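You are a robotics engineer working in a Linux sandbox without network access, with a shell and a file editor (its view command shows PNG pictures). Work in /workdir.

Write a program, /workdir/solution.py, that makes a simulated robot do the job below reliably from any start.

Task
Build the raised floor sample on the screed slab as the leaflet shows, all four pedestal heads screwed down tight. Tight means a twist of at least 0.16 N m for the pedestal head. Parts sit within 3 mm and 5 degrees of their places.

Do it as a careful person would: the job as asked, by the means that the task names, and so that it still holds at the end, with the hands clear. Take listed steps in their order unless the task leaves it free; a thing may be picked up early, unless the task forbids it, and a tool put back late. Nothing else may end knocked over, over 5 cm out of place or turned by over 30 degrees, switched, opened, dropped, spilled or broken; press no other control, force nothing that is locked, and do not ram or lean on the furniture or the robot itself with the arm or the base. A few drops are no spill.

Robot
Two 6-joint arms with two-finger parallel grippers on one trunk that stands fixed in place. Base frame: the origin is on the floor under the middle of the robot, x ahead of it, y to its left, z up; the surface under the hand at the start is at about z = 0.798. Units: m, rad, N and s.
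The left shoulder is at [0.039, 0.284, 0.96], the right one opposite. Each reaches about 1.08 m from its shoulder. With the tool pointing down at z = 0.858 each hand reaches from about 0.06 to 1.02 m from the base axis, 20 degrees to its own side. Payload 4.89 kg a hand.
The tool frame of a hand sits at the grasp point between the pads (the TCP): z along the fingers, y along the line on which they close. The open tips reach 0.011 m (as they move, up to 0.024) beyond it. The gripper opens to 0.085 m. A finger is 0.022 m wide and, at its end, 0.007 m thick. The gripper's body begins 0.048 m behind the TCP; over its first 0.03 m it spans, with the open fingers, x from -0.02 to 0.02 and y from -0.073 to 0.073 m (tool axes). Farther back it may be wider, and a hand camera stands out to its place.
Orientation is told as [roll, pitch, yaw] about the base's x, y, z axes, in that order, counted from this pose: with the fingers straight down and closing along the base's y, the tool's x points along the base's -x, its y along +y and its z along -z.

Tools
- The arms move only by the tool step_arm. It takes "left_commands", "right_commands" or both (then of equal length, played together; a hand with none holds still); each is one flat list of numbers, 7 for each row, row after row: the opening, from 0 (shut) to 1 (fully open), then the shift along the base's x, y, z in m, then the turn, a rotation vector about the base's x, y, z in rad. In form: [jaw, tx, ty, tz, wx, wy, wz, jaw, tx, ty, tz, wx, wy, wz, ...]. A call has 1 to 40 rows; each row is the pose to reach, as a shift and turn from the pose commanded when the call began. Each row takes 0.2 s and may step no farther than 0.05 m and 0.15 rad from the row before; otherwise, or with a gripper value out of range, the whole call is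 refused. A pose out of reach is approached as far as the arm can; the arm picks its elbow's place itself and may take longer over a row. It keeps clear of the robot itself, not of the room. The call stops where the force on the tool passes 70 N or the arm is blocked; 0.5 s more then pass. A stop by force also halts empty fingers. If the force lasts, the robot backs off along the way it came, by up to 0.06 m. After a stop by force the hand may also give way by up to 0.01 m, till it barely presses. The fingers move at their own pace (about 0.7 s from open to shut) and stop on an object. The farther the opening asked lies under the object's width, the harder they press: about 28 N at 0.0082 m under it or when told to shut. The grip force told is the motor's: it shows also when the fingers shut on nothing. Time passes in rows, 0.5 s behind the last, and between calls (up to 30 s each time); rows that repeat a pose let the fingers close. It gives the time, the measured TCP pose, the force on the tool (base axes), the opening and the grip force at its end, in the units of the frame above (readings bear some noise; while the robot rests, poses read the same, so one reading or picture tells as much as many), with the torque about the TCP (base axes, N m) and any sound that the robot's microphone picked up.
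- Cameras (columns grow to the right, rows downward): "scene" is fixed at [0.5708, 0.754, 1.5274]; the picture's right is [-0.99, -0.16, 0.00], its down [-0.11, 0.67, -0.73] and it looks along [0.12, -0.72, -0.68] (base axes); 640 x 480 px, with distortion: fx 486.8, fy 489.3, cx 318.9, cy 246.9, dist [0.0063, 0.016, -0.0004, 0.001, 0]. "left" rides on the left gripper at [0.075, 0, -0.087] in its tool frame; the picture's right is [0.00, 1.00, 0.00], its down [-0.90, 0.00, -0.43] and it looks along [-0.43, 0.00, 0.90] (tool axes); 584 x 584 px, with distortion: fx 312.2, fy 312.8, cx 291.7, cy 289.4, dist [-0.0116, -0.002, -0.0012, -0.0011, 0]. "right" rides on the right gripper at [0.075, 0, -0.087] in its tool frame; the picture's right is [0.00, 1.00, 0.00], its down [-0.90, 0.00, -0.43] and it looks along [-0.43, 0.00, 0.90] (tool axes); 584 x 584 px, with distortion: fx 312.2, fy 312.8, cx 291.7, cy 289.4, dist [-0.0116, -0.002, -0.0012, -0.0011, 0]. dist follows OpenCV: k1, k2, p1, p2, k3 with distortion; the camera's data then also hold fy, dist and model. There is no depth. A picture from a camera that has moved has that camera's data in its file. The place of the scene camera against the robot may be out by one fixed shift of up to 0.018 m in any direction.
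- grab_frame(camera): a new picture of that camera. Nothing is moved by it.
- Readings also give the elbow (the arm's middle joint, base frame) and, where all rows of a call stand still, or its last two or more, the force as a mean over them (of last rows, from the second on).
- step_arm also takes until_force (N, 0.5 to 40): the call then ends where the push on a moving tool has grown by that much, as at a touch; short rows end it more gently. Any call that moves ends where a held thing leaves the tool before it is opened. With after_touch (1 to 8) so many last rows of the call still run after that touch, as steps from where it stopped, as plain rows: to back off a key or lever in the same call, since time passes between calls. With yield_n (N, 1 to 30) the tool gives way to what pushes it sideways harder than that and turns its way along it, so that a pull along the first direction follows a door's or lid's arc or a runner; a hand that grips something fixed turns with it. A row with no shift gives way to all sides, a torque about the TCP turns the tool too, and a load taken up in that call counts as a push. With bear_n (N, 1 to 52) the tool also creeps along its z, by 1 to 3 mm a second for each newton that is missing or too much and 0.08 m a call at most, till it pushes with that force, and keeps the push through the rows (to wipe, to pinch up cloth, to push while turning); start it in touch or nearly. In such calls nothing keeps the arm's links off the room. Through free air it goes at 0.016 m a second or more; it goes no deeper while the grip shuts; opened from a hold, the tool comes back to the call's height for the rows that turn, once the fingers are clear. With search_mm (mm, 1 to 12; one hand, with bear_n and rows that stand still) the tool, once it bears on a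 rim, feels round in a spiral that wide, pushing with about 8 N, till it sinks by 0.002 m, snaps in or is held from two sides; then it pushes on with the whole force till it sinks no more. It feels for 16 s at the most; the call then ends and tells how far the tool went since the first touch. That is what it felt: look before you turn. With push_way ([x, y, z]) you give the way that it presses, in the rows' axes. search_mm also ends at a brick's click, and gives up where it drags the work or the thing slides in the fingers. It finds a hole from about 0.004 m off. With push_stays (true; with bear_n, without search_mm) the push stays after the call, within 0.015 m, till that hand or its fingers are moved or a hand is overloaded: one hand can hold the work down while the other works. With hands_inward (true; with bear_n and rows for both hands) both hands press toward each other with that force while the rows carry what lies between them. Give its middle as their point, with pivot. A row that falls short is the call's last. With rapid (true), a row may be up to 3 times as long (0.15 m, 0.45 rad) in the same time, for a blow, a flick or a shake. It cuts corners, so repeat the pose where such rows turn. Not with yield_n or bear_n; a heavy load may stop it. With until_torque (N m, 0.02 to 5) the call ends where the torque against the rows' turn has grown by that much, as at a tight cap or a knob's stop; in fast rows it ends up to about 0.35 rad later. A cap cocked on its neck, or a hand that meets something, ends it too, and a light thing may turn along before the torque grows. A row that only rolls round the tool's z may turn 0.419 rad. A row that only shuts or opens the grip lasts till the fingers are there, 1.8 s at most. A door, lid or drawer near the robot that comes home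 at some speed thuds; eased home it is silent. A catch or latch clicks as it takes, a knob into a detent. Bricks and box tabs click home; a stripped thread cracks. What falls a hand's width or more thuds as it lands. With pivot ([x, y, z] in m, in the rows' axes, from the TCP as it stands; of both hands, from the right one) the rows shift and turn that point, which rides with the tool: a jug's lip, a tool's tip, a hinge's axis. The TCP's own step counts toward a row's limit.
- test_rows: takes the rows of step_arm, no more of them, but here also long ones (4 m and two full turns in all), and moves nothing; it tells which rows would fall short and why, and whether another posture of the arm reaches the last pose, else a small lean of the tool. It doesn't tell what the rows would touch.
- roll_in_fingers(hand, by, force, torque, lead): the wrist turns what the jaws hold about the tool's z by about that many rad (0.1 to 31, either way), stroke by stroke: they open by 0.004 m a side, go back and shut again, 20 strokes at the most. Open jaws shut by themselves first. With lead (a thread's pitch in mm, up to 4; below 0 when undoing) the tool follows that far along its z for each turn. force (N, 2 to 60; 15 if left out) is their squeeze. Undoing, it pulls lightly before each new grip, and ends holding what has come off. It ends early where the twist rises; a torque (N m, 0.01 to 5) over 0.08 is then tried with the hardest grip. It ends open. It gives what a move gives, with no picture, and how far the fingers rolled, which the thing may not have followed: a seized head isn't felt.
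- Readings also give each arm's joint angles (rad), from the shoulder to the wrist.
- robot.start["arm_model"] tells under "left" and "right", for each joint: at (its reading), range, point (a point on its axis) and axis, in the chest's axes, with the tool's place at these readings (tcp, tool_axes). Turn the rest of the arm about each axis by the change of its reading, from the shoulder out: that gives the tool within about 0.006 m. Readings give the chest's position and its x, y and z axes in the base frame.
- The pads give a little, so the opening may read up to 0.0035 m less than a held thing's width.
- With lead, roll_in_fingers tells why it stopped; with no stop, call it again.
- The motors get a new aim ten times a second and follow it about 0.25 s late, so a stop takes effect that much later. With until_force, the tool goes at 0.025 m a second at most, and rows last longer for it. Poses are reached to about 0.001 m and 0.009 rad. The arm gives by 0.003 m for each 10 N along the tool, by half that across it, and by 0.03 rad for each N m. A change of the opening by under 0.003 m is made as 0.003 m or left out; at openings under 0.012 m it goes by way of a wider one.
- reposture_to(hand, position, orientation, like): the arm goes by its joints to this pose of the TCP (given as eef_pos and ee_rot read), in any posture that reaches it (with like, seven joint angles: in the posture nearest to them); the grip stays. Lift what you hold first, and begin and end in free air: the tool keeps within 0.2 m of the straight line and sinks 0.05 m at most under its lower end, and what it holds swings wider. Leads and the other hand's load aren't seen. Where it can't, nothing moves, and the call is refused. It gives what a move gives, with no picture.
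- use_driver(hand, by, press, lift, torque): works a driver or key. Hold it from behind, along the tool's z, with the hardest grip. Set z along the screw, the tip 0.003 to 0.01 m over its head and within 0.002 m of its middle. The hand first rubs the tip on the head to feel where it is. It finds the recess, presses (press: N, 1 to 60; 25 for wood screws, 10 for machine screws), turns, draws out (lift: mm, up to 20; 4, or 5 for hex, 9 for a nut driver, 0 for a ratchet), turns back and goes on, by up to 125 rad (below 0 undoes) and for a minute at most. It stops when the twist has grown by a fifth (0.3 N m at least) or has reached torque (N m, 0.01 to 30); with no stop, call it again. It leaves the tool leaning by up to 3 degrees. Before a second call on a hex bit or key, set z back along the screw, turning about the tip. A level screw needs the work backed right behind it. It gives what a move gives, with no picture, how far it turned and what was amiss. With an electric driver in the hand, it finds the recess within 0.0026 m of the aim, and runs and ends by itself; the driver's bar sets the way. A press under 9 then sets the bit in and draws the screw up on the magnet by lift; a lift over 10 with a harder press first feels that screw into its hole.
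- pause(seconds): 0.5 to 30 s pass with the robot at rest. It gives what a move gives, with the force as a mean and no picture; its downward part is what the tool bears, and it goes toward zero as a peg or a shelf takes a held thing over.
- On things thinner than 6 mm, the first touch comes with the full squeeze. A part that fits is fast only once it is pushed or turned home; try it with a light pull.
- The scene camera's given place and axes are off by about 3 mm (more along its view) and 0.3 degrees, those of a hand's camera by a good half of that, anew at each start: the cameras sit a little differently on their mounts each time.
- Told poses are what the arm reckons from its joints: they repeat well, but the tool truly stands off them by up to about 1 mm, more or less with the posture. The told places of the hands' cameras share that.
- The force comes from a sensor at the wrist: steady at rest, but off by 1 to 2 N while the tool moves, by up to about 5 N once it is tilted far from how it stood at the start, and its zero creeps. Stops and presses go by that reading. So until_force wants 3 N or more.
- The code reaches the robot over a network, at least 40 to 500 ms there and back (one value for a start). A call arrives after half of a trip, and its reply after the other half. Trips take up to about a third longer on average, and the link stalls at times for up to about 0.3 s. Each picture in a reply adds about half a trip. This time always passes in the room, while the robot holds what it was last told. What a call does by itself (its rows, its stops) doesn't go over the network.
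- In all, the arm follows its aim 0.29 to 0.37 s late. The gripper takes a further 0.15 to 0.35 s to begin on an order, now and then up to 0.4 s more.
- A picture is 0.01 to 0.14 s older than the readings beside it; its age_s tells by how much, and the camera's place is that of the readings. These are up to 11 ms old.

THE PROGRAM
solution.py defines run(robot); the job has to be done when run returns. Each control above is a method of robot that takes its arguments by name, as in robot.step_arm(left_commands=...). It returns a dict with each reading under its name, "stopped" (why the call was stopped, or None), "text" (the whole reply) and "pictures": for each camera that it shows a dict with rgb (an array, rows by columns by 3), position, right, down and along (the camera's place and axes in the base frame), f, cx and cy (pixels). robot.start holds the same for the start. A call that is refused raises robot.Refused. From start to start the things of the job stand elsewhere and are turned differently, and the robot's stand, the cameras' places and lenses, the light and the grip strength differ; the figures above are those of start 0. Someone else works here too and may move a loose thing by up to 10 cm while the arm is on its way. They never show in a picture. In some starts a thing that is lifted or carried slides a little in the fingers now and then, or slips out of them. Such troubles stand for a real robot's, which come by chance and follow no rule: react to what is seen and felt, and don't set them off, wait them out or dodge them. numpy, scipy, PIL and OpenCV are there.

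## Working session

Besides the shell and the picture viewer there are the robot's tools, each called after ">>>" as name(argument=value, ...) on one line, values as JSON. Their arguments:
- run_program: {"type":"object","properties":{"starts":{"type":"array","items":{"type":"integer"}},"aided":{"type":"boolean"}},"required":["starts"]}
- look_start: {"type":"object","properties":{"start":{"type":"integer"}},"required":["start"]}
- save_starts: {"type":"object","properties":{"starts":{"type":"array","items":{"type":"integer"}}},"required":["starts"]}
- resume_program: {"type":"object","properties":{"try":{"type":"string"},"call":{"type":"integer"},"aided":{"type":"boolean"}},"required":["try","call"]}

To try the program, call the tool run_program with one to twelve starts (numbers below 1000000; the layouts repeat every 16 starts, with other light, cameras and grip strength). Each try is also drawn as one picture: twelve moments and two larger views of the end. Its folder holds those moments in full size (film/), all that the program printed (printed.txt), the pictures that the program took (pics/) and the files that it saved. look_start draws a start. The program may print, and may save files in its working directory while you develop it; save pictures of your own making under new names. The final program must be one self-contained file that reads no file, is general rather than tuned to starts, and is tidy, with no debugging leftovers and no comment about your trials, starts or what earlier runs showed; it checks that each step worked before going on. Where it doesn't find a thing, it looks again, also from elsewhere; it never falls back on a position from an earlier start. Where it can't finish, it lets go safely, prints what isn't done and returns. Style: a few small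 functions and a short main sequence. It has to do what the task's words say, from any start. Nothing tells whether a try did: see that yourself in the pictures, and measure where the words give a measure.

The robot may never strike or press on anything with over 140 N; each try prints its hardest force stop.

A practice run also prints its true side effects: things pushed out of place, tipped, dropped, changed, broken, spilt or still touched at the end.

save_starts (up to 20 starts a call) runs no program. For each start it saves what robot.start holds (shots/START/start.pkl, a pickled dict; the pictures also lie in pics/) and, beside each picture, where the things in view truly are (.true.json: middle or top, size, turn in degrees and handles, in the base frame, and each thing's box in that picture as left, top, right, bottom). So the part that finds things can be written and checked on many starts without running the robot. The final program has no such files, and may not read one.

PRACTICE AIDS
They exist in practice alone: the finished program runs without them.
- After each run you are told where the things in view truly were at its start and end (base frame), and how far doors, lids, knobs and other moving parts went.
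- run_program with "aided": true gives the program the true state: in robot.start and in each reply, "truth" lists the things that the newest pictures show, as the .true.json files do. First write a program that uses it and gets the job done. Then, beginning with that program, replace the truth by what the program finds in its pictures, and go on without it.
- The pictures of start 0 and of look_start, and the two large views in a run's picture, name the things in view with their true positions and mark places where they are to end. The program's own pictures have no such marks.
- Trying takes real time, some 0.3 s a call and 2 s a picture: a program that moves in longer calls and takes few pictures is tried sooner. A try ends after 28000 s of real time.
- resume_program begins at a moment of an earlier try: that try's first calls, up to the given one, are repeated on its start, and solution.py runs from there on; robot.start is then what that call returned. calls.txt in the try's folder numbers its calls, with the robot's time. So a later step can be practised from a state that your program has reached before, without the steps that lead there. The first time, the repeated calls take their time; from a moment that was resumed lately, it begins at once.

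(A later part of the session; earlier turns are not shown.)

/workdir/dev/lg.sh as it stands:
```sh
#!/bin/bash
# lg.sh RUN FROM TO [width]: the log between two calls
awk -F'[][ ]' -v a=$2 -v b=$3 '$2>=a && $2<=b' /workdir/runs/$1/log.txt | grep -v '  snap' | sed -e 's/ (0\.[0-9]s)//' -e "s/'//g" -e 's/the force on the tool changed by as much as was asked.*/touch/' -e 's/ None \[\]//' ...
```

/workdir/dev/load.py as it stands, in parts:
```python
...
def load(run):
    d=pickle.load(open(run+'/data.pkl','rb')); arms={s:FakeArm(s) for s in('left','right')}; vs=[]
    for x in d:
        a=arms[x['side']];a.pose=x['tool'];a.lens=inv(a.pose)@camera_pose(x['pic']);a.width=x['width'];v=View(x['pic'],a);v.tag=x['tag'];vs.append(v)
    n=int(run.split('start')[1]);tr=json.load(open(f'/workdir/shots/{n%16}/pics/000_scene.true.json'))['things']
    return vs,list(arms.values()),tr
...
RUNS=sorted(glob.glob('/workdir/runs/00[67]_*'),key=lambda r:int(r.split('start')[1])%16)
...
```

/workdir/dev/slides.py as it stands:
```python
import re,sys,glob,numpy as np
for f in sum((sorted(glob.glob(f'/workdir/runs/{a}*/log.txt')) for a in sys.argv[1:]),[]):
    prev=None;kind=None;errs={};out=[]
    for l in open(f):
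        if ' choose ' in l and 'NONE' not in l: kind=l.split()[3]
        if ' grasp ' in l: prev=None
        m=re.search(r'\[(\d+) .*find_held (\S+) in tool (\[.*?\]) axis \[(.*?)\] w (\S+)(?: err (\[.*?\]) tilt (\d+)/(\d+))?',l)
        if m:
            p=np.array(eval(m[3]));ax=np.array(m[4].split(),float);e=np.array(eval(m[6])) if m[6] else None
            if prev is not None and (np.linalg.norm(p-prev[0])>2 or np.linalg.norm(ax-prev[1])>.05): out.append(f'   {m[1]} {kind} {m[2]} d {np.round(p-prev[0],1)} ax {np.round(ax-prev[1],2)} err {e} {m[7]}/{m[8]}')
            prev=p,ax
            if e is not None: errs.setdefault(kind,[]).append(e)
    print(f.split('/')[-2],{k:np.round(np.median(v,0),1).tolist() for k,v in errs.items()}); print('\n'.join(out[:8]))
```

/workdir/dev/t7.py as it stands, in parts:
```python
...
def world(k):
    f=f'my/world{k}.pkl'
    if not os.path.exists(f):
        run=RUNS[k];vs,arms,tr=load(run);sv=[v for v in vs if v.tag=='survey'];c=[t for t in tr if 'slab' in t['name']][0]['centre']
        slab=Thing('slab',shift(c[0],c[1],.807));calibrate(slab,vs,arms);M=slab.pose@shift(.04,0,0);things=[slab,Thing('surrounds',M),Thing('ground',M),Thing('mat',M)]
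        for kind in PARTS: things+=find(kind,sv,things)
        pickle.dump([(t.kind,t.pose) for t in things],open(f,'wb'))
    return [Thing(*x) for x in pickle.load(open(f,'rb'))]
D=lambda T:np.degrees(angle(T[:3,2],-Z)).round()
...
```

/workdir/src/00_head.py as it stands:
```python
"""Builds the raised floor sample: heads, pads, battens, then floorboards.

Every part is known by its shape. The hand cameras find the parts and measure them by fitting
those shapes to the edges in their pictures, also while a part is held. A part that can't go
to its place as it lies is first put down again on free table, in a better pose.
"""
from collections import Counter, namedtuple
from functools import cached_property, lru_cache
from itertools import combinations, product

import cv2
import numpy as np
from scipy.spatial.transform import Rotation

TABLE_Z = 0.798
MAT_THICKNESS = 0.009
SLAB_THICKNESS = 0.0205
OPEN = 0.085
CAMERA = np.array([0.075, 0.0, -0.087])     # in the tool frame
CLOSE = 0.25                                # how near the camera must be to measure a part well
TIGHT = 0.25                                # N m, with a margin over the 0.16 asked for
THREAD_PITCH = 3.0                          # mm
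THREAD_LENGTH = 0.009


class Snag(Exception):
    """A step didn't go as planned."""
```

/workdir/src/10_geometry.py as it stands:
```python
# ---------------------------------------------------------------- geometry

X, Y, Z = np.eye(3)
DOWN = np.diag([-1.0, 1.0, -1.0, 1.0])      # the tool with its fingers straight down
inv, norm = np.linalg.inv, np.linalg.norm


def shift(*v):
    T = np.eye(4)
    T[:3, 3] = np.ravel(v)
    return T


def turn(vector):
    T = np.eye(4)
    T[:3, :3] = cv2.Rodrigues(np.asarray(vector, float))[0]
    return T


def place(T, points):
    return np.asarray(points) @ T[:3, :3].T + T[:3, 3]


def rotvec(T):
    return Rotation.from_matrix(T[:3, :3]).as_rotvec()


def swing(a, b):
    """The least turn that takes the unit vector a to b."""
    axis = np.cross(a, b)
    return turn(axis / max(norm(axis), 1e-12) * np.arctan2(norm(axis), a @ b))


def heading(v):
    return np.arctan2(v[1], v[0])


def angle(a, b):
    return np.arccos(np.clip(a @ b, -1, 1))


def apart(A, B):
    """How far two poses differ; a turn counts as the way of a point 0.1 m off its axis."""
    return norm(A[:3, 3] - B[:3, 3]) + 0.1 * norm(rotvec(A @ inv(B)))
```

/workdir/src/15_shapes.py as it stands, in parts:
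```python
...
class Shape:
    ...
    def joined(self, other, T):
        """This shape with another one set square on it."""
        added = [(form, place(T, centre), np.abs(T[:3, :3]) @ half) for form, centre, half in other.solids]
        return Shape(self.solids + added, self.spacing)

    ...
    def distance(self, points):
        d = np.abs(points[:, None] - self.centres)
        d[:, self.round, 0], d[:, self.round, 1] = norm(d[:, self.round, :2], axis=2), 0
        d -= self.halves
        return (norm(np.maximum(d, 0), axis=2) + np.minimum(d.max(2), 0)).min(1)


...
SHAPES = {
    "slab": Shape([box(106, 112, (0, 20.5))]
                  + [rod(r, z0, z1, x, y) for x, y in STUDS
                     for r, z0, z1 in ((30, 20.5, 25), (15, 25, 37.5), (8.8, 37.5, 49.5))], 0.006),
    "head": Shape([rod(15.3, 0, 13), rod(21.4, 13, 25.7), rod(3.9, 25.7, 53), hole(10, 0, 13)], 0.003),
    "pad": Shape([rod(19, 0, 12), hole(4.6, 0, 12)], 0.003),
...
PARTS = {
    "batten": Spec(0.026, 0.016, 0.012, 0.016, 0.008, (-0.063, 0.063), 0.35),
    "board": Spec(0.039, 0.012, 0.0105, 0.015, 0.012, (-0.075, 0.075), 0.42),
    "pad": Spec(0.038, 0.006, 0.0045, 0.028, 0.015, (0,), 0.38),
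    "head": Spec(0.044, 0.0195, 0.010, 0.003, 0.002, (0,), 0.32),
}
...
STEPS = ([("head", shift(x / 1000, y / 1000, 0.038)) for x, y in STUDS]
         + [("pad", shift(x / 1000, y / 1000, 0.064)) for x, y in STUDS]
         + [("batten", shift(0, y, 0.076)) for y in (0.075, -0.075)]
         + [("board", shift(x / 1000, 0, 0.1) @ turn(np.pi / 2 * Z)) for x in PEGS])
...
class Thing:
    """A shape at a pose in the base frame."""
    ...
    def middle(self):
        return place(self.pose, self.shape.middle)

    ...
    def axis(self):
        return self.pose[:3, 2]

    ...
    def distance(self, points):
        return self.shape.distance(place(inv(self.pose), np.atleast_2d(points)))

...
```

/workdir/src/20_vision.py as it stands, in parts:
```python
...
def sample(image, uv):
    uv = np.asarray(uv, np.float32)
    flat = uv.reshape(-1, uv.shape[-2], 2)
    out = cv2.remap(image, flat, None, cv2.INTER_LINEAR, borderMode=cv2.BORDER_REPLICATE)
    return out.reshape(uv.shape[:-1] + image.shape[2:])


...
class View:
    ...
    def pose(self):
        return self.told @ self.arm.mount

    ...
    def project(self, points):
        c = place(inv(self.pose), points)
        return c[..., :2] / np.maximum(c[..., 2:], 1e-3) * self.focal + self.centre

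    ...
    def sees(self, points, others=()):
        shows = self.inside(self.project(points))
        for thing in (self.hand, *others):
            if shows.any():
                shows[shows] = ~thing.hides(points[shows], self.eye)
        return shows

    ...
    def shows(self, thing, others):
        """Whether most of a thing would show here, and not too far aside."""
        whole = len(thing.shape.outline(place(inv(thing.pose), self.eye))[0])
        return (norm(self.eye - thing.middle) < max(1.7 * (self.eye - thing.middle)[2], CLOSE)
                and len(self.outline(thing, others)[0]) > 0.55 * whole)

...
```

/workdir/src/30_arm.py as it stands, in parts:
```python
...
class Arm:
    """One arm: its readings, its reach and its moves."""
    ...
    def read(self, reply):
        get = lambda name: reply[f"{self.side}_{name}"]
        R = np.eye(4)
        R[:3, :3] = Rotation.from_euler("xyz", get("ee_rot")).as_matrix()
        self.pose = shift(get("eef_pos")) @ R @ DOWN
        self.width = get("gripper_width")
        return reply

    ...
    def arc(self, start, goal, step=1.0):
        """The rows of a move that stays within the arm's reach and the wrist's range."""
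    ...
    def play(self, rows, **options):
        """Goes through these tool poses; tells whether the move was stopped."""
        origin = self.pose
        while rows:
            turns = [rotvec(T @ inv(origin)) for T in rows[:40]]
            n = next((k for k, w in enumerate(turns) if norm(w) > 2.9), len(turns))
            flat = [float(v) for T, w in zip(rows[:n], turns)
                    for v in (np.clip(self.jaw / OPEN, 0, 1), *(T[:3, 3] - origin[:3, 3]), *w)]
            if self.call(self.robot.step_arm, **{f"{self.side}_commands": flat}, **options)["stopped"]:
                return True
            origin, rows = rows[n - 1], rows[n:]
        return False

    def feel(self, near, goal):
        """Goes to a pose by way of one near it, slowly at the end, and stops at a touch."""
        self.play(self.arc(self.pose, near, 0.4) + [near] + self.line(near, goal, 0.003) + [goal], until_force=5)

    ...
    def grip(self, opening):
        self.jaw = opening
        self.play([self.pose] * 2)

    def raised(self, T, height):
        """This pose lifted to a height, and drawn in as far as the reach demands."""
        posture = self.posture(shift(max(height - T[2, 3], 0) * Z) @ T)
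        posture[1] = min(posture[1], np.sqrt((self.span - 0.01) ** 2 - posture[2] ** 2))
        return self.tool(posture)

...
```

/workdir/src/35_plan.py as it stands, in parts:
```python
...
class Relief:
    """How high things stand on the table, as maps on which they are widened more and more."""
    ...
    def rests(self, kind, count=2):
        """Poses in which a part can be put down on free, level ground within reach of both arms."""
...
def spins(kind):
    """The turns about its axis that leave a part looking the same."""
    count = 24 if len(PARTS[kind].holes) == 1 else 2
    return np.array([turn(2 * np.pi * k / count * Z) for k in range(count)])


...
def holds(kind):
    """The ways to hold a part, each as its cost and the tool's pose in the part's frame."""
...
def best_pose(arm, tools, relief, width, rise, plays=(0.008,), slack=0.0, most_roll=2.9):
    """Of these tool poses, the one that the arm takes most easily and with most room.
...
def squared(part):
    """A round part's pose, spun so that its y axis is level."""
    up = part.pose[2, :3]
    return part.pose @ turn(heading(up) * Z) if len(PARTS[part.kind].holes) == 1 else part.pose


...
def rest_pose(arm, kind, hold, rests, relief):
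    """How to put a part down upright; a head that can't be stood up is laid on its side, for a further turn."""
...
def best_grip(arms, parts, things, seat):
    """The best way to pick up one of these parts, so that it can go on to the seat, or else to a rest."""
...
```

```bash
cd /workdir; cat src/00_head.py src/10_geometry.py src/15_shapes.py src/20_vision.py src/30_arm.py > solution.py; cat >> solution.py <<'E'

def run(robot):
    def show(tag):
        r = robot.grab_frame(camera='scene')
        print(tag, round(r.get('clock', 0), 1), [(t['centre'], t['tilt']) for t in r['truth'] if 'head' in t['name']])
        return r['truth']
    T = show('start')
    arm = Arm(robot, 'right')
    robot.pause(seconds=10); show('pause')
    arm.grip(0); show('shut in air'); arm.grip(0.06)
    P = arm.pose.copy()
    arm.feel(shift(0, 0, -.01) @ P, shift(0, 0, -.02) @ P); show('until_force in air')
    h = [t for t in T if 'head' in t['name'] and t['tilt'] < 3][0]['centre']
    G = shift(h[0], h[1], .807 + .0316) @ DOWN
    arm.play(arm.arc(arm.pose, shift(0, 0, .15) @ G)); show('high over')
    for z in (.06, .03, .015, 0):
        arm.play(arm.arc(arm.pose, shift(0, 0, z) @ G, .4)); robot.pause(seconds=2); show(f'over {z}')
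    for w in (.054, .049, .045, .04, 0):
        arm.grip(w); show(f'grip {w} {arm.width}')
    for k in range(4):
        robot.pause(seconds=.5); show('wait')
    arm.play(arm.arc(arm.pose, shift(0, 0, .05) @ G, .4)); show('lifted')
    robot.pause(seconds=5); show('wait')
E
```

```text
(no output)
```

>>> run_program(starts=[12,15], aided=true)

```text
start 12: the program ran to its end; ended at 64 s after 44 calls; force stops 0; side effects: rf head3 is still touched; picture: runs/011_start12/film.png
truly, at the start (base frame, m): rubber pad middle [0.517, -0.243, 0.813], turned 0.0 degrees; rubber pad middle [0.835, -0.065, 0.813], turned 165.0 degrees; rubber pad middle [0.871, -0.289, 0.81], turned -114.0 degrees; rubber pad middle [0.774, -0.199, 0.813], turned 144.0 degrees; pegged batten middle [0.652, -0.056, 0.826], turned -90.0 degrees; pegged batten middle [0.652, -0.112, 0.826], turned -90.0 degrees; drilled floorboard middle [0.503, 0.396, 0.814], turned -112.0 degrees; drilled floorboard middle [0.606, 0.352, 0.814], turned -90.0 degrees; drilled floorboard middle [0.675, 0.352, 0.814], turned -90.0 degrees; drilled floorboard middle [0.744, 0.352, 0.814], turned -90.0 degrees; drilled floorboard middle [0.813, 0.352, 0.814], turned -91.0 degrees; pedestal head middle [0.515, -0.18, 0.829], turned 77.0 degrees; pedestal head middle [0.815, 0.064, 0.829], turned 96.0 degrees; pedestal head middle [0.702, -0.176, 0.834], turned -90.0 degrees; pedestal head middle [0.844, -0.142, 0.829], turned -70.0 degrees; screed slab middle [0.652, 0.1, 0.832], turned -90.0 degrees
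truly, at the end (base frame, m): rubber pad middle [0.517, -0.243, 0.813], turned 0.0 degrees; rubber pad middle [0.835, -0.065, 0.813], turned 165.0 degrees; rubber pad middle [0.871, -0.289, 0.81], turned -114.0 degrees; rubber pad middle [0.774, -0.199, 0.813], turned 144.0 degrees; pegged batten middle [0.652, -0.056, 0.826], turned -90.0 degrees; pegged batten middle [0.652, -0.112, 0.826], turned -90.0 degrees; drilled floorboard middle [0.503, 0.396, 0.814], turned -112.0 degrees; drilled floorboard middle [0.606, 0.352, 0.814], turned -90.0 degrees; drilled floorboard middle [0.675, 0.352, 0.814], turned -90.0 degrees; drilled floorboard middle [0.744, 0.352, 0.814], turned -90.0 degrees; drilled floorboard middle [0.813, 0.352, 0.814], turned -91.0 degrees; pedestal head middle [0.488, -0.061, 0.824], turned 162.0 degrees; pedestal head middle [0.78, 0.064, 0.829], turned -180.0 degrees; pedestal head middle [0.702, -0.176, 0.883], turned -90.0 degrees; pedestal head middle [0.841, -0.143, 0.829], turned -155.0 degrees; screed slab middle [0.652, 0.1, 0.832], turned -90.0 degrees
.142, 0.829], 90)]
pause 0 [([0.515, -0.18, 0.829], 90), ([0.815, 0.064, 0.829], 90), ([0.702, -0.176, 0.834], 0), ([0.844, -0.142, 0.829], 90)]
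shut in air 0 [([0.515, -0.18, 0.829], 90), ([0.815, 0.064, 0.829], 90), ([0.702, -0.176, 0.834], 0), ([0.844, -0.142, 0.829], 90)]
until_force in air 0 [([0.515, -0.18, 0.829], 90), ([0.815, 0.064, 0.829], 90), ([0.702, -0.176, 0.834], 0), ([0.844, -0.142, 0.829], 90)]
high over 0 [([0.515, -0.18, 0.829], 90), ([0.815, 0.064, 0.829], 90), ([0.702, -0.176, 0.834], 0), ([0.844, -0.142, 0.829], 90)]
over 0.06 0 [([0.515, -0.18, 0.829], 90), ([0.815, 0.064, 0.829], 90), ([0.702, -0.176, 0.834], 0), ([0.844, -0.142, 0.829], 90)]
over 0.03 0 [([0.515, -0.18, 0.829], 90), ([0.815, 0.064, 0.829], 90), ([0.702, -0.176, 0.834], 0), ([0.844, -0.142, 0.829], 90)]
over 0.015 0 [([0.515, -0.18, 0.829], 90), ([0.815, 0.064, 0.829], 90), ([0.702, -0.176, 0.834], 0), ([0.844, -0.142, 0.829], 90)]
over 0 0 [([0.515, -0.18, 0.829], 90), ([0.815, 0.064, 0.829], 90), ([0.702, -0.176, 0.834], 0), ([0.844, -0.142, 0.829], 90)]
grip 0.054 0.054 0 [([0.515, -0.18, 0.829], 90), ([0.815, 0.064, 0.829], 90), ([0.702, -0.176, 0.834], 0), ([0.844, -0.142, 0.829], 90)]
grip 0.049 0.0492 0 [([0.515, -0.18, 0.829], 90), ([0.815, 0.064, 0.829], 90), ([0.702, -0.176, 0.834], 0), ([0.844, -0.142, 0.829], 90)]
grip 0.045 0.0452 0 [([0.515, -0.18, 0.829], 90), ([0.815, 0.064, 0.829], 90), ([0.702, -0.176, 0.834], 0), ([0.844, -0.142, 0.829], 90)]
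grip 0.04 0.0441 0 [([0.409, -0.111, 0.824], 63), ([0.78, 0.064, 0.829], 90), ([0.702, -0.176, 0.834], 0), ([0.841, -0.143, 0.829], 90)]
grip 0 0.0441 0 [([0.488, -0.061, 0.824], 58), ([0.78, 0.064, 0.829], 90), ([0.702, -0.176, 0.834], 0), ([0.841, -0.143, 0.829], 90)]
wait 0 [([0.488, -0.061, 0.824], 58), ([0.78, 0.064, 0.829], 90), ([0.702, -0.176, 0.834], 0), ([0.841, -0.143, 0.829], 90)]
wait 0 [([0.488, -0.061, 0.824], 58), ([0.78, 0.064, 0.829], 90), ([0.702, -0.176, 0.834], 0), ([0.841, -0.143, 0.829], 90)]
wait 0 [([0.488, -0.061, 0.824], 58), ([0.78, 0.064, 0.829], 90), ([0.702, -0.176, 0.834], 0), ([0.841, -0.143, 0.829], 90)]
wait 0 [([0.488, -0.061, 0.824], 58), ([0.78, 0.064, 0.829], 90), ([0.702, -0.176, 0.834], 0), ([0.841, -0.143, 0.829], 90)]
lifted 0 [([0.488, -0.061, 0.824], 58), ([0.78, 0.064, 0.829], 90), ([0.702, -0.176, 0.883], 1), ([0.841, -0.143, 0.829], 90)]
wait 0 [([0.488, -0.061, 0.824], 58), ([0.78, 0.064, 0.829], 90), ([0.702, -0.176, 0.883], 1), ([0.841, -0.143, 0.829], 90)]

start 15: the program ran to its end; ended at 70 s after 44 calls; force stops 0; side effects: rf head2 is still touched; picture: runs/011_start15/film.png
truly, at the start (base frame, m): rubber pad middle [0.801, -0.288, 0.813], turned -11.0 degrees; rubber pad middle [0.871, -0.269, 0.813], turned -119.0 degrees; rubber pad middle [0.738, -0.318, 0.813], turned -121.0 degrees; rubber pad middle [0.879, -0.06, 0.813], turned 76.0 degrees; pegged batten middle [0.652, -0.105, 0.826], turned 94.0 degrees; pegged batten middle [0.702, -0.162, 0.826], turned -90.0 degrees; drilled floorboard middle [0.587, 0.302, 0.814], turned -90.0 degrees; drilled floorboard middle [0.656, 0.302, 0.814], turned -90.0 degrees; drilled floorboard middle [0.725, 0.302, 0.814], turned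 -90.0 degrees; drilled floorboard middle [0.794, 0.302, 0.814], turned -90.0 degrees; drilled floorboard middle [0.863, 0.302, 0.814], turned -91.0 degrees; pedestal head middle [0.881, -0.366, 0.815], turned -93.0 degrees; pedestal head middle [0.677, -0.226, 0.834], turned -90.0 degrees; pedestal head middle [0.752, -0.226, 0.834], turned -90.0 degrees; pedestal head middle [0.863, -0.152, 0.829], turned -142.0 degrees; screed slab middle [0.702, 0.05, 0.832], turned -90.0 degrees
truly, at the end (base frame, m): rubber pad middle [0.801, -0.288, 0.813], turned -11.0 degrees; rubber pad middle [0.871, -0.269, 0.813], turned -119.0 degrees; rubber pad middle [0.738, -0.318, 0.813], turned -121.0 degrees; rubber pad middle [0.879, -0.06, 0.813], turned 76.0 degrees; pegged batten middle [0.652, -0.105, 0.826], turned 94.0 degrees; pegged batten middle [0.702, -0.162, 0.826], turned -90.0 degrees; drilled floorboard middle [0.587, 0.302, 0.814], turned -90.0 degrees; drilled floorboard middle [0.656, 0.302, 0.814], turned -90.0 degrees; drilled floorboard middle [0.725, 0.302, 0.814], turned -90.0 degrees; drilled floorboard middle [0.794, 0.302, 0.814], turned -90.0 degrees; drilled floorboard middle [0.863, 0.302, 0.814], turned -91.0 degrees; pedestal head middle [0.881, -0.366, 0.815], turned -93.0 degrees; pedestal head middle [0.678, -0.226, 0.884], turned -90.0 degrees; pedestal head middle [0.752, -0.226, 0.834], turned -90.0 degrees; pedestal head middle [0.898, -0.198, 0.829], turned -52.0 degrees; screed slab middle [0.702, 0.05, 0.832], turned -90.0 degrees
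-0.366, 0.815], 123), ([0.677, -0.226, 0.834], 0), ([0.752, -0.226, 0.834], 0), ([0.863, -0.152, 0.829], 90)]
shut in air 0 [([0.881, -0.366, 0.815], 123), ([0.677, -0.226, 0.834], 0), ([0.752, -0.226, 0.834], 0), ([0.863, -0.152, 0.829], 90)]
until_force in air 0 [([0.881, -0.366, 0.815], 123), ([0.677, -0.226, 0.834], 0), ([0.752, -0.226, 0.834], 0), ([0.863, -0.152, 0.829], 90)]
high over 0 [([0.881, -0.366, 0.815], 123), ([0.677, -0.226, 0.834], 0), ([0.752, -0.226, 0.834], 0), ([0.863, -0.152, 0.829], 90)]
over 0.06 0 [([0.881, -0.366, 0.815], 123), ([0.677, -0.226, 0.834], 0), ([0.752, -0.226, 0.834], 0), ([0.863, -0.152, 0.829], 90)]
over 0.03 0 [([0.881, -0.366, 0.815], 123), ([0.677, -0.226, 0.834], 0), ([0.752, -0.226, 0.834], 0), ([0.863, -0.152, 0.829], 90)]
over 0.015 0 [([0.881, -0.366, 0.815], 123), ([0.677, -0.226, 0.834], 0), ([0.752, -0.226, 0.834], 0), ([0.863, -0.152, 0.829], 90)]
over 0 0 [([0.881, -0.366, 0.815], 123), ([0.677, -0.226, 0.834], 0), ([0.752, -0.226, 0.834], 0), ([0.863, -0.152, 0.829], 90)]
grip 0.054 0.054 0 [([0.881, -0.366, 0.815], 123), ([0.677, -0.226, 0.834], 0), ([0.752, -0.226, 0.834], 0), ([0.863, -0.152, 0.829], 90)]
grip 0.049 0.0486 0 [([0.881, -0.366, 0.815], 123), ([0.677, -0.226, 0.834], 0), ([0.752, -0.226, 0.834], 0), ([0.863, -0.152, 0.829], 90)]
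grip 0.045 0.0448 0 [([0.881, -0.366, 0.815], 123), ([0.677, -0.226, 0.834], 0), ([0.752, -0.226, 0.834], 0), ([0.863, -0.152, 0.829], 90)]
grip 0.04 0.0441 0 [([0.881, -0.366, 0.815], 123), ([0.677, -0.225, 0.834], 0), ([0.752, -0.226, 0.834], 0), ([0.88, -0.174, 0.829], 90)]
grip 0 0.0441 0 [([0.881, -0.366, 0.815], 123), ([0.677, -0.225, 0.834], 0), ([0.752, -0.226, 0.834], 0), ([0.898, -0.198, 0.829], 90)]
wait 0 [([0.881, -0.366, 0.815], 123), ([0.677, -0.225, 0.834], 0), ([0.752, -0.226, 0.834], 0), ([0.898, -0.198, 0.829], 90)]
wait 0 [([0.881, -0.366, 0.815], 123), ([0.677, -0.225, 0.834], 0), ([0.752, -0.226, 0.834], 0), ([0.898, -0.198, 0.829], 90)]
wait 0 [([0.881, -0.366, 0.815], 123), ([0.677, -0.225, 0.834], 0), ([0.752, -0.226, 0.834], 0), ([0.898, -0.198, 0.829], 90)]
wait 0 [([0.881, -0.366, 0.815], 123), ([0.677, -0.225, 0.834], 0), ([0.752, -0.226, 0.834], 0), ([0.898, -0.198, 0.829], 90)]
lifted 0 [([0.881, -0.366, 0.815], 123), ([0.678, -0.226, 0.884], 0), ([0.752, -0.226, 0.834], 0), ([0.898, -0.198, 0.829], 90)]
wait 0 [([0.881, -0.366, 0.815], 123), ([0.678, -0.226, 0.884], 0), ([0.752, -0.226, 0.834], 0), ([0.898, -0.198, 0.829], 90)]
```

```bash
cd /workdir; cat src/00_head.py src/10_geometry.py src/15_shapes.py src/20_vision.py src/30_arm.py > solution.py; cat >> solution.py <<'E'

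def run(robot):
    log = open('log.txt', 'w')
    def show(tag):
        r = robot.grab_frame(camera='scene')
        print(tag, [(t['centre'], t['tilt']) for t in r['truth'] if 'head' in t['name']], file=log, flush=True)
        return r['truth']
    T = show('start')
    arm = Arm(robot, 'right')
    pads = [t for t in T if 'pad' in t['name'] and t['tilt'] < 3]
    room = lambda p: min(norm(np.subtract(p['centre'], t['centre'])) for t in T if t is not p and 'board' not in t['name']) - (p['centre'][0] > .86)
    h = max(pads, key=room)['centre']
    G = shift(h[0], h[1], h[2] + .02) @ DOWN
    arm.jaw = .054
    arm.play(arm.arc(arm.pose, arm.raised(shift(0, 0, .1) @ G, 0)))
    arm.play(arm.arc(arm.pose, G, .4) + [G], until_force=5); show('over')
    arm.grip(0); robot.pause(seconds=6); show(f'pad{arm.width}')
E
```

```text
(no output)
```

>>> run_program(starts=[12,15], aided=true)

```text
start 12: the program ran to its end; ended at 18 s after 7 calls; force stops 0; side effects: rf pad2 is still touched; picture: runs/012_start12/film.png
truly, at the start (base frame, m): rubber pad middle [0.517, -0.243, 0.813], turned 0.0 degrees; rubber pad middle [0.835, -0.065, 0.813], turned 165.0 degrees; rubber pad middle [0.871, -0.289, 0.81], turned -114.0 degrees; rubber pad middle [0.774, -0.199, 0.813], turned 144.0 degrees; pegged batten middle [0.652, -0.056, 0.826], turned -90.0 degrees; pegged batten middle [0.652, -0.112, 0.826], turned -90.0 degrees; drilled floorboard middle [0.503, 0.396, 0.814], turned -112.0 degrees; drilled floorboard middle [0.606, 0.352, 0.814], turned -90.0 degrees; drilled floorboard middle [0.675, 0.352, 0.814], turned -90.0 degrees; drilled floorboard middle [0.744, 0.352, 0.814], turned -90.0 degrees; drilled floorboard middle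 [0.813, 0.352, 0.814], turned -91.0 degrees; pedestal head middle [0.515, -0.18, 0.829], turned 77.0 degrees; pedestal head middle [0.815, 0.064, 0.829], turned 96.0 degrees; pedestal head middle [0.702, -0.176, 0.834], turned -90.0 degrees; pedestal head middle [0.844, -0.142, 0.829], turned -70.0 degrees; screed slab middle [0.652, 0.1, 0.832], turned -90.0 degrees
truly, at the end (base frame, m): rubber pad middle [0.517, -0.243, 0.813], turned 0.0 degrees; rubber pad middle [0.835, -0.064, 0.813], turned 165.0 degrees; rubber pad middle [0.871, -0.289, 0.81], turned -114.0 degrees; rubber pad middle [0.774, -0.199, 0.813], turned 144.0 degrees; pegged batten middle [0.652, -0.056, 0.826], turned -90.0 degrees; pegged batten middle [0.652, -0.112, 0.826], turned -90.0 degrees; drilled floorboard middle [0.503, 0.396, 0.814], turned -112.0 degrees; drilled floorboard middle [0.606, 0.352, 0.814], turned -90.0 degrees; drilled floorboard middle [0.675, 0.352, 0.814], turned -90.0 degrees; drilled floorboard middle [0.744, 0.352, 0.814], turned -90.0 degrees; drilled floorboard middle [0.813, 0.352, 0.814], turned -91.0 degrees; pedestal head middle [0.35, 0.289, 0.82], turned -83.0 degrees; pedestal head middle [0.78, 0.064, 0.829], turned -180.0 degrees; pedestal head middle [0.702, -0.176, 0.834], turned -90.0 degrees; pedestal head middle [0.841, -0.143, 0.829], turned -155.0 degrees; cream work board middle [0.692, 0.1, 0.802], turned -90.0 degrees

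start 15: the program ran to its end; ended at 19 s after 7 calls; force stops 0; side effects: rf pad1 is still touched; picture: runs/012_start15/film.png
truly, at the start (base frame, m): rubber pad middle [0.801, -0.288, 0.813], turned -11.0 degrees; rubber pad middle [0.871, -0.269, 0.813], turned -119.0 degrees; rubber pad middle [0.738, -0.318, 0.813], turned -121.0 degrees; rubber pad middle [0.879, -0.06, 0.813], turned 76.0 degrees; pegged batten middle [0.652, -0.105, 0.826], turned 94.0 degrees; pegged batten middle [0.702, -0.162, 0.826], turned -90.0 degrees; drilled floorboard middle [0.587, 0.302, 0.814], turned -90.0 degrees; drilled floorboard middle [0.656, 0.302, 0.814], turned -90.0 degrees; drilled floorboard middle [0.725, 0.302, 0.814], turned -90.0 degrees; drilled floorboard middle [0.794, 0.302, 0.814], turned -90.0 degrees; drilled floorboard middle [0.863, 0.302, 0.814], turned -91.0 degrees; pedestal head middle [0.881, -0.366, 0.815], turned -93.0 degrees; pedestal head middle [0.677, -0.226, 0.834], turned -90.0 degrees; pedestal head middle [0.752, -0.226, 0.834], turned -90.0 degrees; pedestal head middle [0.863, -0.152, 0.829], turned -142.0 degrees; screed slab middle [0.702, 0.05, 0.832], turned -90.0 degrees
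truly, at the end (base frame, m): rubber pad middle [0.801, -0.288, 0.813], turned -11.0 degrees; rubber pad middle [0.871, -0.269, 0.813], turned -119.0 degrees; rubber pad middle [0.738, -0.318, 0.813], turned -121.0 degrees; rubber pad middle [0.879, -0.06, 0.813], turned 76.0 degrees; pegged batten middle [0.652, -0.105, 0.826], turned 94.0 degrees; pegged batten middle [0.702, -0.162, 0.826], turned -90.0 degrees; drilled floorboard middle [0.587, 0.302, 0.814], turned -90.0 degrees; drilled floorboard middle [0.656, 0.302, 0.814], turned -90.0 degrees; drilled floorboard middle [0.725, 0.302, 0.814], turned -90.0 degrees; drilled floorboard middle [0.794, 0.302, 0.814], turned -90.0 degrees; drilled floorboard middle [0.863, 0.302, 0.814], turned -91.0 degrees; pedestal head middle [0.881, -0.366, 0.815], turned -93.0 degrees; pedestal head middle [0.677, -0.226, 0.834], turned -90.0 degrees; pedestal head middle [0.752, -0.226, 0.834], turned -90.0 degrees; pedestal head middle [0.827, -0.105, 0.829], turned 128.0 degrees; spirit level middle [1.03, -0.515, 0.824], turned 0.0 degrees
```

```bash
cd /workdir; cat runs/012_*/log.txt
```

```text
start [([0.515, -0.18, 0.829], 90), ([0.815, 0.064, 0.829], 90), ([0.702, -0.176, 0.834], 0), ([0.844, -0.142, 0.829], 90)]
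over [([0.515, -0.18, 0.829], 90), ([0.815, 0.064, 0.829], 90), ([0.702, -0.176, 0.834], 0), ([0.844, -0.142, 0.829], 90)]
pad0.0333 [([0.35, 0.289, 0.82], 90), ([0.78, 0.064, 0.829], 90), ([0.702, -0.176, 0.834], 0), ([0.841, -0.143, 0.829], 90)]
start [([0.881, -0.366, 0.815], 123), ([0.677, -0.226, 0.834], 0), ([0.752, -0.226, 0.834], 0), ([0.863, -0.152, 0.829], 90)]
over [([0.881, -0.366, 0.815], 123), ([0.677, -0.226, 0.834], 0), ([0.752, -0.226, 0.834], 0), ([0.863, -0.152, 0.829], 90)]
pad0.0346 [([0.881, -0.366, 0.815], 123), ([0.677, -0.226, 0.834], 0), ([0.752, -0.226, 0.834], 0), ([0.827, -0.105, 0.829], 90)]
```

```bash
cd /workdir; ls my/world*.pkl | wc -l; cat > dev/t12.py <<'E'
exec(open('dev/t7.py').read().split("D=lambda")[0])
for k in range(16):
    th=world(k); mat=[t for t in th if t.kind=='mat'][0]; sur=[t for t in th if t.kind=='surrounds'][0]; out=[]
    for p in th:
        if p.kind=='head' and abs(p.axis[2])<.2:
            way=np.cross(p.axis,Z); r=[]
            for s in (1,-1):
                t=np.arange(0,1,.002); P=p.middle+s*t[:,None]*way; Q=place(inv(mat.pose),P)
                off=t[np.argmax((abs(Q[:,0])>.19)|(abs(Q[:,1])>.38))]
                edge=t[np.argmax((Q[:,0]<-.41)|(Q[:,1]<-.54)|(Q[:,0]>.34)|(Q[:,1]>.62))]
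                hit=[t[np.argmax(o.distance(P-.012*Z)<.018)] for o in th if o is not p and o.kind in PARTS or o.kind=='slab' if (o.distance(P-.012*Z)<.018).any()]
                if off<.1 and min(hit+[1])>off: r.append(f"off {off*1000:.0f} edge {edge*1000:.0f} hit {min(hit+[1])*1000:.0f} way {np.round(s*way[:2],1)}")
            if r: out.append(f"   {p.middle[:2].round(3)} z{p.middle[2]:.3f} {r}")
    print(k,'mat',mat.pose[:2,3].round(3)); print('\n'.join(out))
E
OMP_NUM_THREADS=1 python dev/t12.py
```

```text
1
0 mat [0.792 0.05 ]
   [ 0.619 -0.259] z0.828 ['off 26 edge 364 hit 1000 way [-0.7  0.8]', 'off 94 edge 306 hit 1000 way [ 0.7 -0.8]']
   [ 0.901 -0.307] z0.828 ['off 26 edge 194 hit 1000 way [-0.3 -0.9]']
1 mat [0.793 0.05 ]
   [0.959 0.05 ] z0.828 ['off 26 edge 176 hit 1000 way [ 1.  -0.2]']
   [ 0.941 -0.194] z0.828 ['off 52 edge 236 hit 1000 way [0.8 0.6]']
   [ 0.964 -0.27 ] z0.828 ['off 34 edge 286 hit 1000 way [0.6 0.8]', 'off 76 edge 274 hit 1000 way [-0.6 -0.8]']
2 mat [ 0.791 -0.049]
   [ 0.619 -0.317] z0.828 ['off 24 edge 304 hit 1000 way [-0.8 -0.6]']
   [ 0.946 -0.366] z0.828 ['off 50 edge 260 hit 1000 way [0.7 0.7]', 'off 92 edge 320 hit 1000 way [-0.7 -0.7]']
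3 mat [0.692 0.151]
   [ 0.421 -0.191] z0.819 ['off 0 edge 638 hit 196 way [1.  0.3]', 'off 0 edge 144 hit 1000 way [-1.  -0.3]']
   [ 0.858 -0.179] z0.828 ['off 62 edge 258 hit 1000 way [-0.6 -0.8]', 'off 44 edge 306 hit 1000 way [0.6 0.8]']
4 mat [0.692 0.049]
   [ 0.501 -0.197] z0.828 ['off 0 edge 876 hit 72 way [-0.1  1. ]', 'off 0 edge 298 hit 122 way [ 0.1 -1. ]']
   [ 0.807 -0.185] z0.828 ['off 92 edge 276 hit 1000 way [0.8 0.6]']
   [ 0.643 -0.318] z0.828 ['off 20 edge 240 hit 1000 way [-0.7 -0.7]']
5 mat [0.641 0.05 ]
   [ 0.825 -0.237] z0.828 ['off 8 edge 170 hit 1000 way [ 0.9 -0.4]']
   [ 0.762 -0.125] z0.828 ['off 72 edge 224 hit 1000 way [1.  0.2]']
   [ 0.746 -0.343] z0.819 ['off 0 edge 250 hit 1000 way [0.9 0.3]', 'off 0 edge 426 hit 1000 way [-0.9 -0.3]']
   [0.451 0.019] z0.828 ['off 2 edge 522 hit 1000 way [-0.2 -1. ]']
6 mat [ 0.791 -0.   ]
   [ 0.972 -0.369] z0.828 ['off 14 edge 192 hit 1000 way [ 0.4 -0.9]']
   [ 0.49  -0.177] z0.819 ['off 0 edge 134 hit 1000 way [-0.8  0.6]', 'off 0 edge 634 hit 222 way [ 0.8 -0.6]']
   [ 0.917 -0.271] z0.828 ['off 92 edge 304 hit 100 way [ 0.7 -0.7]']
7 mat [ 0.842 -0.051]
   [ 0.653 -0.328] z0.828 ['off 4 edge 282 hit 1000 way [-0.4 -0.9]']
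8 mat [0.642 0.15 ]
   [ 0.803 -0.327] z0.819 ['off 0 edge 64 hit 1000 way [-0.1 -1. ]', 'off 0 edge 0 hit 134 way [0.1 1. ]']
   [0.759 0.059] z0.828 ['off 90 edge 272 hit 1000 way [ 0.8 -0.6]']
9 mat [0.743 0.099]
   [ 0.902 -0.099] z0.828 ['off 88 edge 368 hit 94 way [ 0.4 -0.9]']
   [0.873 0.051] z0.828 ['off 80 edge 280 hit 1000 way [0.8 0.7]']
10 mat [ 0.741 -0.   ]
   [ 0.552 -0.121] z0.828 ['off 2 edge 236 hit 1000 way [-0.9  0.3]']
   [ 0.914 -0.274] z0.828 ['off 18 edge 172 hit 1000 way [1.  0.2]']
   [ 0.86  -0.157] z0.828 ['off 76 edge 232 hit 1000 way [1.  0.3]']
11 mat [0.791 0.05 ]
   [ 0.953 -0.094] z0.828 ['off 32 edge 196 hit 1000 way [0.9 0.4]']
   [0.599 0.049] z0.828 ['off 0 edge 714 hit 24 way [0.5 0.9]', 'off 0 edge 442 hit 1000 way [-0.5 -0.9]']
   [ 0.595 -0.168] z0.819 ['off 0 edge 330 hit 1000 way [ 0.2 -1. ]', 'off 0 edge 856 hit 1000 way [-0.2  1. ]']
   [ 0.958 -0.255] z0.828 ['off 36 edge 266 hit 1000 way [0.7 0.8]']
12 mat [0.692 0.101]
   [ 0.514 -0.179] z0.828 ['off 14 edge 244 hit 1000 way [-1.   0.3]']
   [0.814 0.065] z0.828 ['off 68 edge 218 hit 1000 way [ 1. -0.]']
   [ 0.844 -0.141] z0.828 ['off 42 edge 208 hit 1000 way [0.9 0.4]']
13 mat [0.842 0.049]
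   [ 0.948 -0.351] z0.819 ['off 0 edge 142 hit 1000 way [ 0.1 -1. ]', 'off 0 edge 0 hit 72 way [-0.1  1. ]']
   [ 0.663 -0.219] z0.828 ['off 28 edge 296 hit 88 way [-0.4 -0.9]']
14 mat [ 0.742 -0.001]
   [ 0.855 -0.094] z0.828 ['off 80 edge 234 hit 1000 way [ 1.  -0.2]']
   [ 0.599 -0.355] z0.828 ['off 34 edge 246 hit 1000 way [ 0.7 -0.8]', 'off 72 edge 410 hit 1000 way [-0.7  0.8]']
15 mat [0.741 0.051]
```

```bash
cd /workdir; cat > dev/t13.py <<'E'
exec(open('dev/t7.py').read().split("for k in map")[0])
def case(k,near,to=None):
    th=world(k);work=th[0]
    class Rb: start=pickle.load(open(f'shots/{k}/start.pkl','rb'))
    arms=[Arm(Rb,s) for s in('left','right')]
    for a in arms: a.pose=a.home
    H=[t for t in th if t.kind=='head'];p=min(H,key=lambda t:norm(t.middle[:2]-near))
    th=[t for t in th if t.kind!='head' or t is p]
    if to: p.pose=shift(*(np.array(to)-p.middle[:2]),0)@p.pose
    for _,s in STEPS[:3]: work.shape=work.shape.joined(SHAPES['head'],s)
    return arms,th,p,work.pose@STEPS[3][1]@shift(THREAD_LENGTH*Z)
if __name__=='__main__':
  for a in ((5,(.826,-.238)),(8,(.759,.059),(.735,.076)),(12,(.815,.064),(.78,.064))):
    arms,th,p,seat=case(*a);rel=Relief([t for t in th if t is not p]);rests=rel.rests('head')
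    print(a,'axis',p.axis.round(2),'rests',rests[::24,:3,3].round(2).tolist(),'best',best_grip(arms,[p],th,seat).cost)
    for arm in arms:
        o=[]
        for c,h in holds('head'):
            g=best_pose(arm,squared(p)@spins('head')@h,rel,.044,.015,(.016,.009))
            if g.arm: o.append(f"{D(h):.0f}:{g.cost:.1f}/{rest_pose(arm,'head',h,rests,rel).cost:.1f}")
        print('  ',arm.side,' '.join(o))
E
OMP_NUM_THREADS=1 python dev/t13.py; grep -n "NONE\|SNAG" runs/010_start37/log.txt | head -3;  dev/lg.sh 010_start37 40 162 | grep "look {" | tail -4
```

```text
(5, (0.826, -0.238)) axis [-0.38 -0.93  0.01] rests [[0.36, 0.0, 0.8], [0.36, 0.0, 0.8]] best inf
   left 
   right 
(8, (0.759, 0.059), (0.735, 0.076)) axis [ 0.57  0.82 -0.  ] rests [[0.6, -0.16, 0.81], [0.6, -0.16, 0.81]] best inf
   left 
   right 
(12, (0.815, 0.064), (0.78, 0.064)) axis [-0.   -1.    0.02] rests [[0.42, 0.0, 0.8], [0.42, 0.0, 0.8]] best inf
   left 
   right 
1644:[1584 t4022] SNAG in install the head won't go on
[90 t327] look {head: 3, pad: 4, batten: 2, board: 5} lost 0 sharp [head 0.64, pad 0.85]
[103 t369] look {head: 3, pad: 4, batten: 2, board: 5} lost 0 sharp [head 0.64]
[126 t488] look {head: 2, pad: 4, batten: 2, board: 5} lost 0 sharp [head 0.54]
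[139 t530] look {head: 2, pad: 4, batten: 2, board: 5} lost 0 sharp [head 0.57]
```

```bash
cd /workdir; grep -c "slipped" runs/0{09,10}*/printed.txt | grep -v ":0"; for r in 010_start40 010_start37 010_start63; do echo $r grasps $(grep -c "] grasp" runs/$r/log.txt); for n in $(grep "SNAG.*slipped" runs/$r/log.txt | awk -F'[][ ]' '{print $2}'); do awk -F'[][ ]' -v a=$((n-8)) -v b=$((n+12)) '$2>=a && $2<=b' runs/$r/log.txt | grep "\] grasp\|SNAG\|choose\|find_held" | cut -c1-100 | sed -n '1,7p' | grep -B2 -A1 SNAG; echo; done; done | head -50; cat runs/010_start40/printed.txt | sort | uniq -c
```

```text
runs/010_start40/printed.txt:6
runs/010_start63/printed.txt:1
010_start40 grasps 98
[1134 t3127] grasp w 0.026 off [-0.1, 0.1, -0.4] (0.0s)
[1136 t3128] find_held 0.04 in tool [0.0, 0.0, 9.0] axis [ 0.  0. -1.] w 0.0217 err [-1.1, 3.4, 57.9
[1138 t3132] SNAG in go the batten has slipped out
[1145 t3143] choose batten right cost 4.9 at [620.2, -44.2, 823.8] tilt 0 lean 0 slant 0.00 open 0.0

010_start37 grasps 121
010_start63 grasps 25
      1 Stopped, since the head won't go on. Not fitted: {'head': 1, 'pad': 4, 'batten': 2, 'board': 5}
      8 Trying again, since no head can be brought to its seat
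      6 Trying again, since the batten has slipped out
```

```bash
cd /workdir; grep -n "find_held\|\] grasp" runs/010_start40/log.txt | awk '/grasp/{g=$0;n++;k=0;next}{k++; if ($0 ~ /w 0.00|find_held 0.[012]/) print n,k,$0}' | cut -c1-140; echo; dev/lg.sh 010_start40 222 232 200 | cut -c1-170; grep -n "missed\|slipped" runs/010_start63/log.txt | cut -c1-120; dev/lg.sh 010_start63 380 470 150 | grep -A6 -B3 "grasp" | grep -v "choose\|measure_work\|misfit\|look" | head -30;  grep -n "slipped" -B8 dev/trace.py | head -3
```

```text
85 1 1188:[1136 t3128] find_held 0.04 in tool [0.0, 0.0, 9.0] axis [ 0.  0. -1.] w 0.0217 err [-1.1, 3.4, 57.9] tilt 1/0 (0.5s)

[222 t913] look {head: 1, pad: 4, batten: 2, board: 5} lost 0 sharp [pad 0.82, batten 0.74] (2.6s)
[222 t913] choose batten right cost 4.0 at [619.6, -39.8, 823.7] tilt 0 lean 0 slant 0.00 open 0.042 hold [0.0, 0.0, 28.0]  err [-0.4, 0.2, -2.3] tilt 0/0 (2.2s)
[224 t925] right {until_force: 5} [619.6, -39.5, 832.7] F [0.3, 0.6, 1.1] w 0.0418
[225 t927] grasp w 0.026 off [0.1, 0.3, 0.2]
[226 t929] right {} [619.4, -39.8, 892.6] F [-0.1, 0.4, 0.1] w 0.0 stopped in row 3 (right hand): the held thing left the tool; the commanded pose is now the []
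[228 t930] measure_work True 0.71 [601.5, 150.6, 804.4] yaw -0.42 err [-0.5, 0.6, -2.6] tilt 0/0
[228 t930] find_seated NOTHING
[230 t934] measure_work True 0.64 [602.2, 150.9, 804.8] yaw -0.72 err [0.2, 0.9, -2.2] tilt 0/0
[230 t934] find_seated NOTHING
[232 t938] measure_work True 0.63 [602.2, 151.2, 805.1] yaw -0.52 err [0.2, 1.2, -1.9] tilt 0/0
[232 t938] find_seated NOTHING
[232 t938] inspect height None
333:[279 t1042] SNAG in grasp the fingers missed the batten
[390 t1290] left {until_force: 5} [458.2, 82.0, 828.4] F [0.8, -0.7, 0.2] w 0.0547
[391 t1292] grasp w 0.0387 off [0.2, -0.5, 0.8]
[393 t1294] find_held 0.74 in tool [0.7, -1.3, 24.0] axis [-0.   -0.01 -1.  ] w 0.0387 err [-1.6, 0.3, -0.6] tilt 1/0
[395 t1298] find_held 0.96 in tool [0.9, -1.4, 23.0] axis [ 0.   -0.02 -1.  ] w 0.0387 err [-1.6, 1.4, 0.4] tilt 1/0
[396 t1300] left {until_force: 5} [620.2, 49.5, 953.0] F [0.2, -0.1, -0.6] w 0.0387 stopped in row 7 (left hand): touch
[397 t1303] left {bear_n: 6, push_way: [0, 0, -1]} [620.3, 49.6, 952.1] F [-0.3, -0.3, 4.5] w 0.0387
[398 t1307] left {bear_n: 6, push_way: [0, 0, -1], search_mm: 4} [618.0, 49.2, 945.1] F [0.4, -1.4, -0.5] w 0.0387 stopped in row 6 (left hand): it sa
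```

```bash
cd /workdir; grep -H "left the tool" runs/*/log.txt | sed -e 's/runs.//;s/.log.txt//;s/step_arm//;s/the held thing.*//' | cut -c1-150; python dev/slides.py 010 2>/dev/null | cut -c1-170 | head -24
```

```text
010_start40:[226 t929]     right {} [619.4, -39.8, 892.6] F [-0.1, 0.4, 0.1] w 0.0 stopped in row 3 (right hand): 
010_start40:[955 t2687]     right {} [620.8, -39.3, 892.3] F [0.3, 0.4, -0.3] w 0.0 stopped in row 3 (right hand): 
010_start40:[1096 t3027]     right {} [620.3, -39.2, 892.5] F [0.3, 0.0, 0.4] w 0.0 stopped in row 3 (right hand): 
010_start40:[1137 t3130]     left {} [620.9, -39.5, 892.6] F [-1.3, 1.3, -0.6] w 0.0 stopped in row 1 (left hand): 
010_start40:[1212 t3314]     right {} [620.0, -40.3, 892.6] F [0.1, 0.3, 0.2] w 0.0 stopped in row 3 (right hand): 
010_start40:[1299 t3530]     left {} [619.4, -39.9, 892.5] F [-1.8, 1.1, -0.1] w 0.0 stopped in row 3 (left hand): 
010_start63:[378 t1262]     left {} [459.8, 78.7, 888.8] F [0.8, -1.2, -1.4] w 0.0 stopped in row 3 (left hand): 
010_start35 {'head': [0.4, 1.0, -1.4], 'pad': [0.4, 0.8, -0.8], 'batten': [1.6, 1.5, -1.7], 'board': [-0.9, 1.5, -0.9]}
   82 head 0.59 d [-0.6 -0.2 -0.4] ax [-0.12 -0.06 -0.11] err [ 1.   0.8 -1.9] 10/1
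010_start37 {'head': [-0.7, -0.3, -0.8], 'pad': [-0.9, 1.2, -1.1], 'batten': [-0.8, -0.1, -0.6]}

010_start38 {'head': [1.0, 0.2, -0.6], 'pad': [1.5, 1.0, -0.6], 'batten': [1.3, 0.2, -0.3], 'board': [0.5, 0.0, -0.7]}
   203 head 0.64 d [ 2.3  0.2 -2.4] ax [-0.04 -0.01 -0.01] err [-0.2  0.3  1. ] 2/2
   231 pad 0.65 d [ 5.4  0.1 12.9] ax [-0.3   0.    0.08] err [ -1.5  -0.2 -15. ] 19/0
   234 pad 0.79 d [ -4.9  -0.1 -14.4] ax [ 0.33 -0.02 -0.09] err [ 0.9  0.7 -0.1] 19/19
010_start40 {'head': [0.0, -0.4, -2.3], 'batten': [-0.5, -1.2, -2.5], 'pad': [-1.2, -1.4, -2.2]}

010_start41 {}

010_start42 {}

010_start43 {'head': [1.4, -0.1, -1.6], 'pad': [2.0, -0.4, -0.8], 'batten': [1.6, -0.3, -1.4], 'board': [0.4, -0.5, -1.1]}

010_start44 {'head': [-1.0, 0.4, -0.8]}

010_start45 {'head': [0.0, 0.0, -1.0], 'pad': [0.2, 0.2, -0.4], 'batten': [-0.2, 0.1, -0.8], 'board': [-0.5, -0.6, -0.8]}
   99 head 0.72 d [ 1.4  0.2 -2.4] ax [ 0.   -0.01  0.  ] err [ 0.1  0.  -0. ] 1/1
010_start46 {'head': [0.7, -0.4, -1.2], 'pad': [1.2, 0.5, -0.5], 'batten': [0.2, -0.5, -0.7], 'board': [0.2, 0.4, -0.5]}
   99 head 0.53 d [-1.3  0.1  2.3] ax [ 0.   -0.01  0.  ] err [ 0.7  0.4 -1.8] 0/1
   345 board 0.85 d [-1.  0.  4.] ax [-0.    0.01  0.  ] err [-0.  -0.5 -0.1] 0/1
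010_start49 {}
```

```bash
cd /workdir; cat > dev/t14.py <<'E'
exec(open('dev/t7.py').read().split("D=lambda")[0])
def light(v,t,others):
    P=t.middle+.85*(t.skin-t.middle);P=P[v.sees(P,others)]
    if len(P)<100: return
    return np.median(sample(v.image,v.project(P)).mean(1))/np.percentile(v.image[::8,::8].mean(2),80)
for k in range(16):
    th=world(k);vs,arms,tr=load(RUNS[k]);pos=[];neg=[]
    for v in vs:
        pos+=[light(v,t,th) for t in th if t.kind=='head' and v.shows(t,th)]
        neg+=[light(v,t,[]) for _,s in STEPS[:4] for t in [Thing('head',th[0].pose@s)] if v.shows(t,[])]
    f=lambda a:np.percentile([x for x in a if x],[0,10,50,90,100]).round(2)
    print(k,f(pos),f(neg))
E
OMP_NUM_THREADS=1 python dev/t14.py
```

```text
Traceback (most recent call last):
  File "/workdir/dev/t14.py", line 12, in <module>
    print(k,f(pos),f(neg))
            ~^^^^^
  File "/workdir/dev/t14.py", line 11, in <lambda>
    f=lambda a:np.percentile([x for x in a if x],[0,10,50,90,100]).round(2)
               ~~~~~~~~~~~~~^^^^^^^^^^^^^^^^^^^^^^^^^^^^^^^^^^^^^^
IndexError: index -1 is out of bounds for axis 0 with size 0
```

```bash
cd /workdir; sed -i 's/len(P)<100/len(P)<25/' dev/t14.py; OMP_NUM_THREADS=1 python dev/t14.py 2>&1 | tail -17
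```

```text
    return _ureduce(a,
                    func=_quantile_ureduce_func,
    ...<5 lines>...
                    overwrite_input=overwrite_input,
                    method=method)
    r = func(a, **kwargs)
    result = _quantile(arr,
                       quantiles=q,
    ...<2 lines>...
                       out=out,
                       weights=wgt)
    slices_having_nans = np.isnan(arr[-1, ...])
                                  ~~~^^^^^^^^^
IndexError: index -1 is out of bounds for axis 0 with size 0
```

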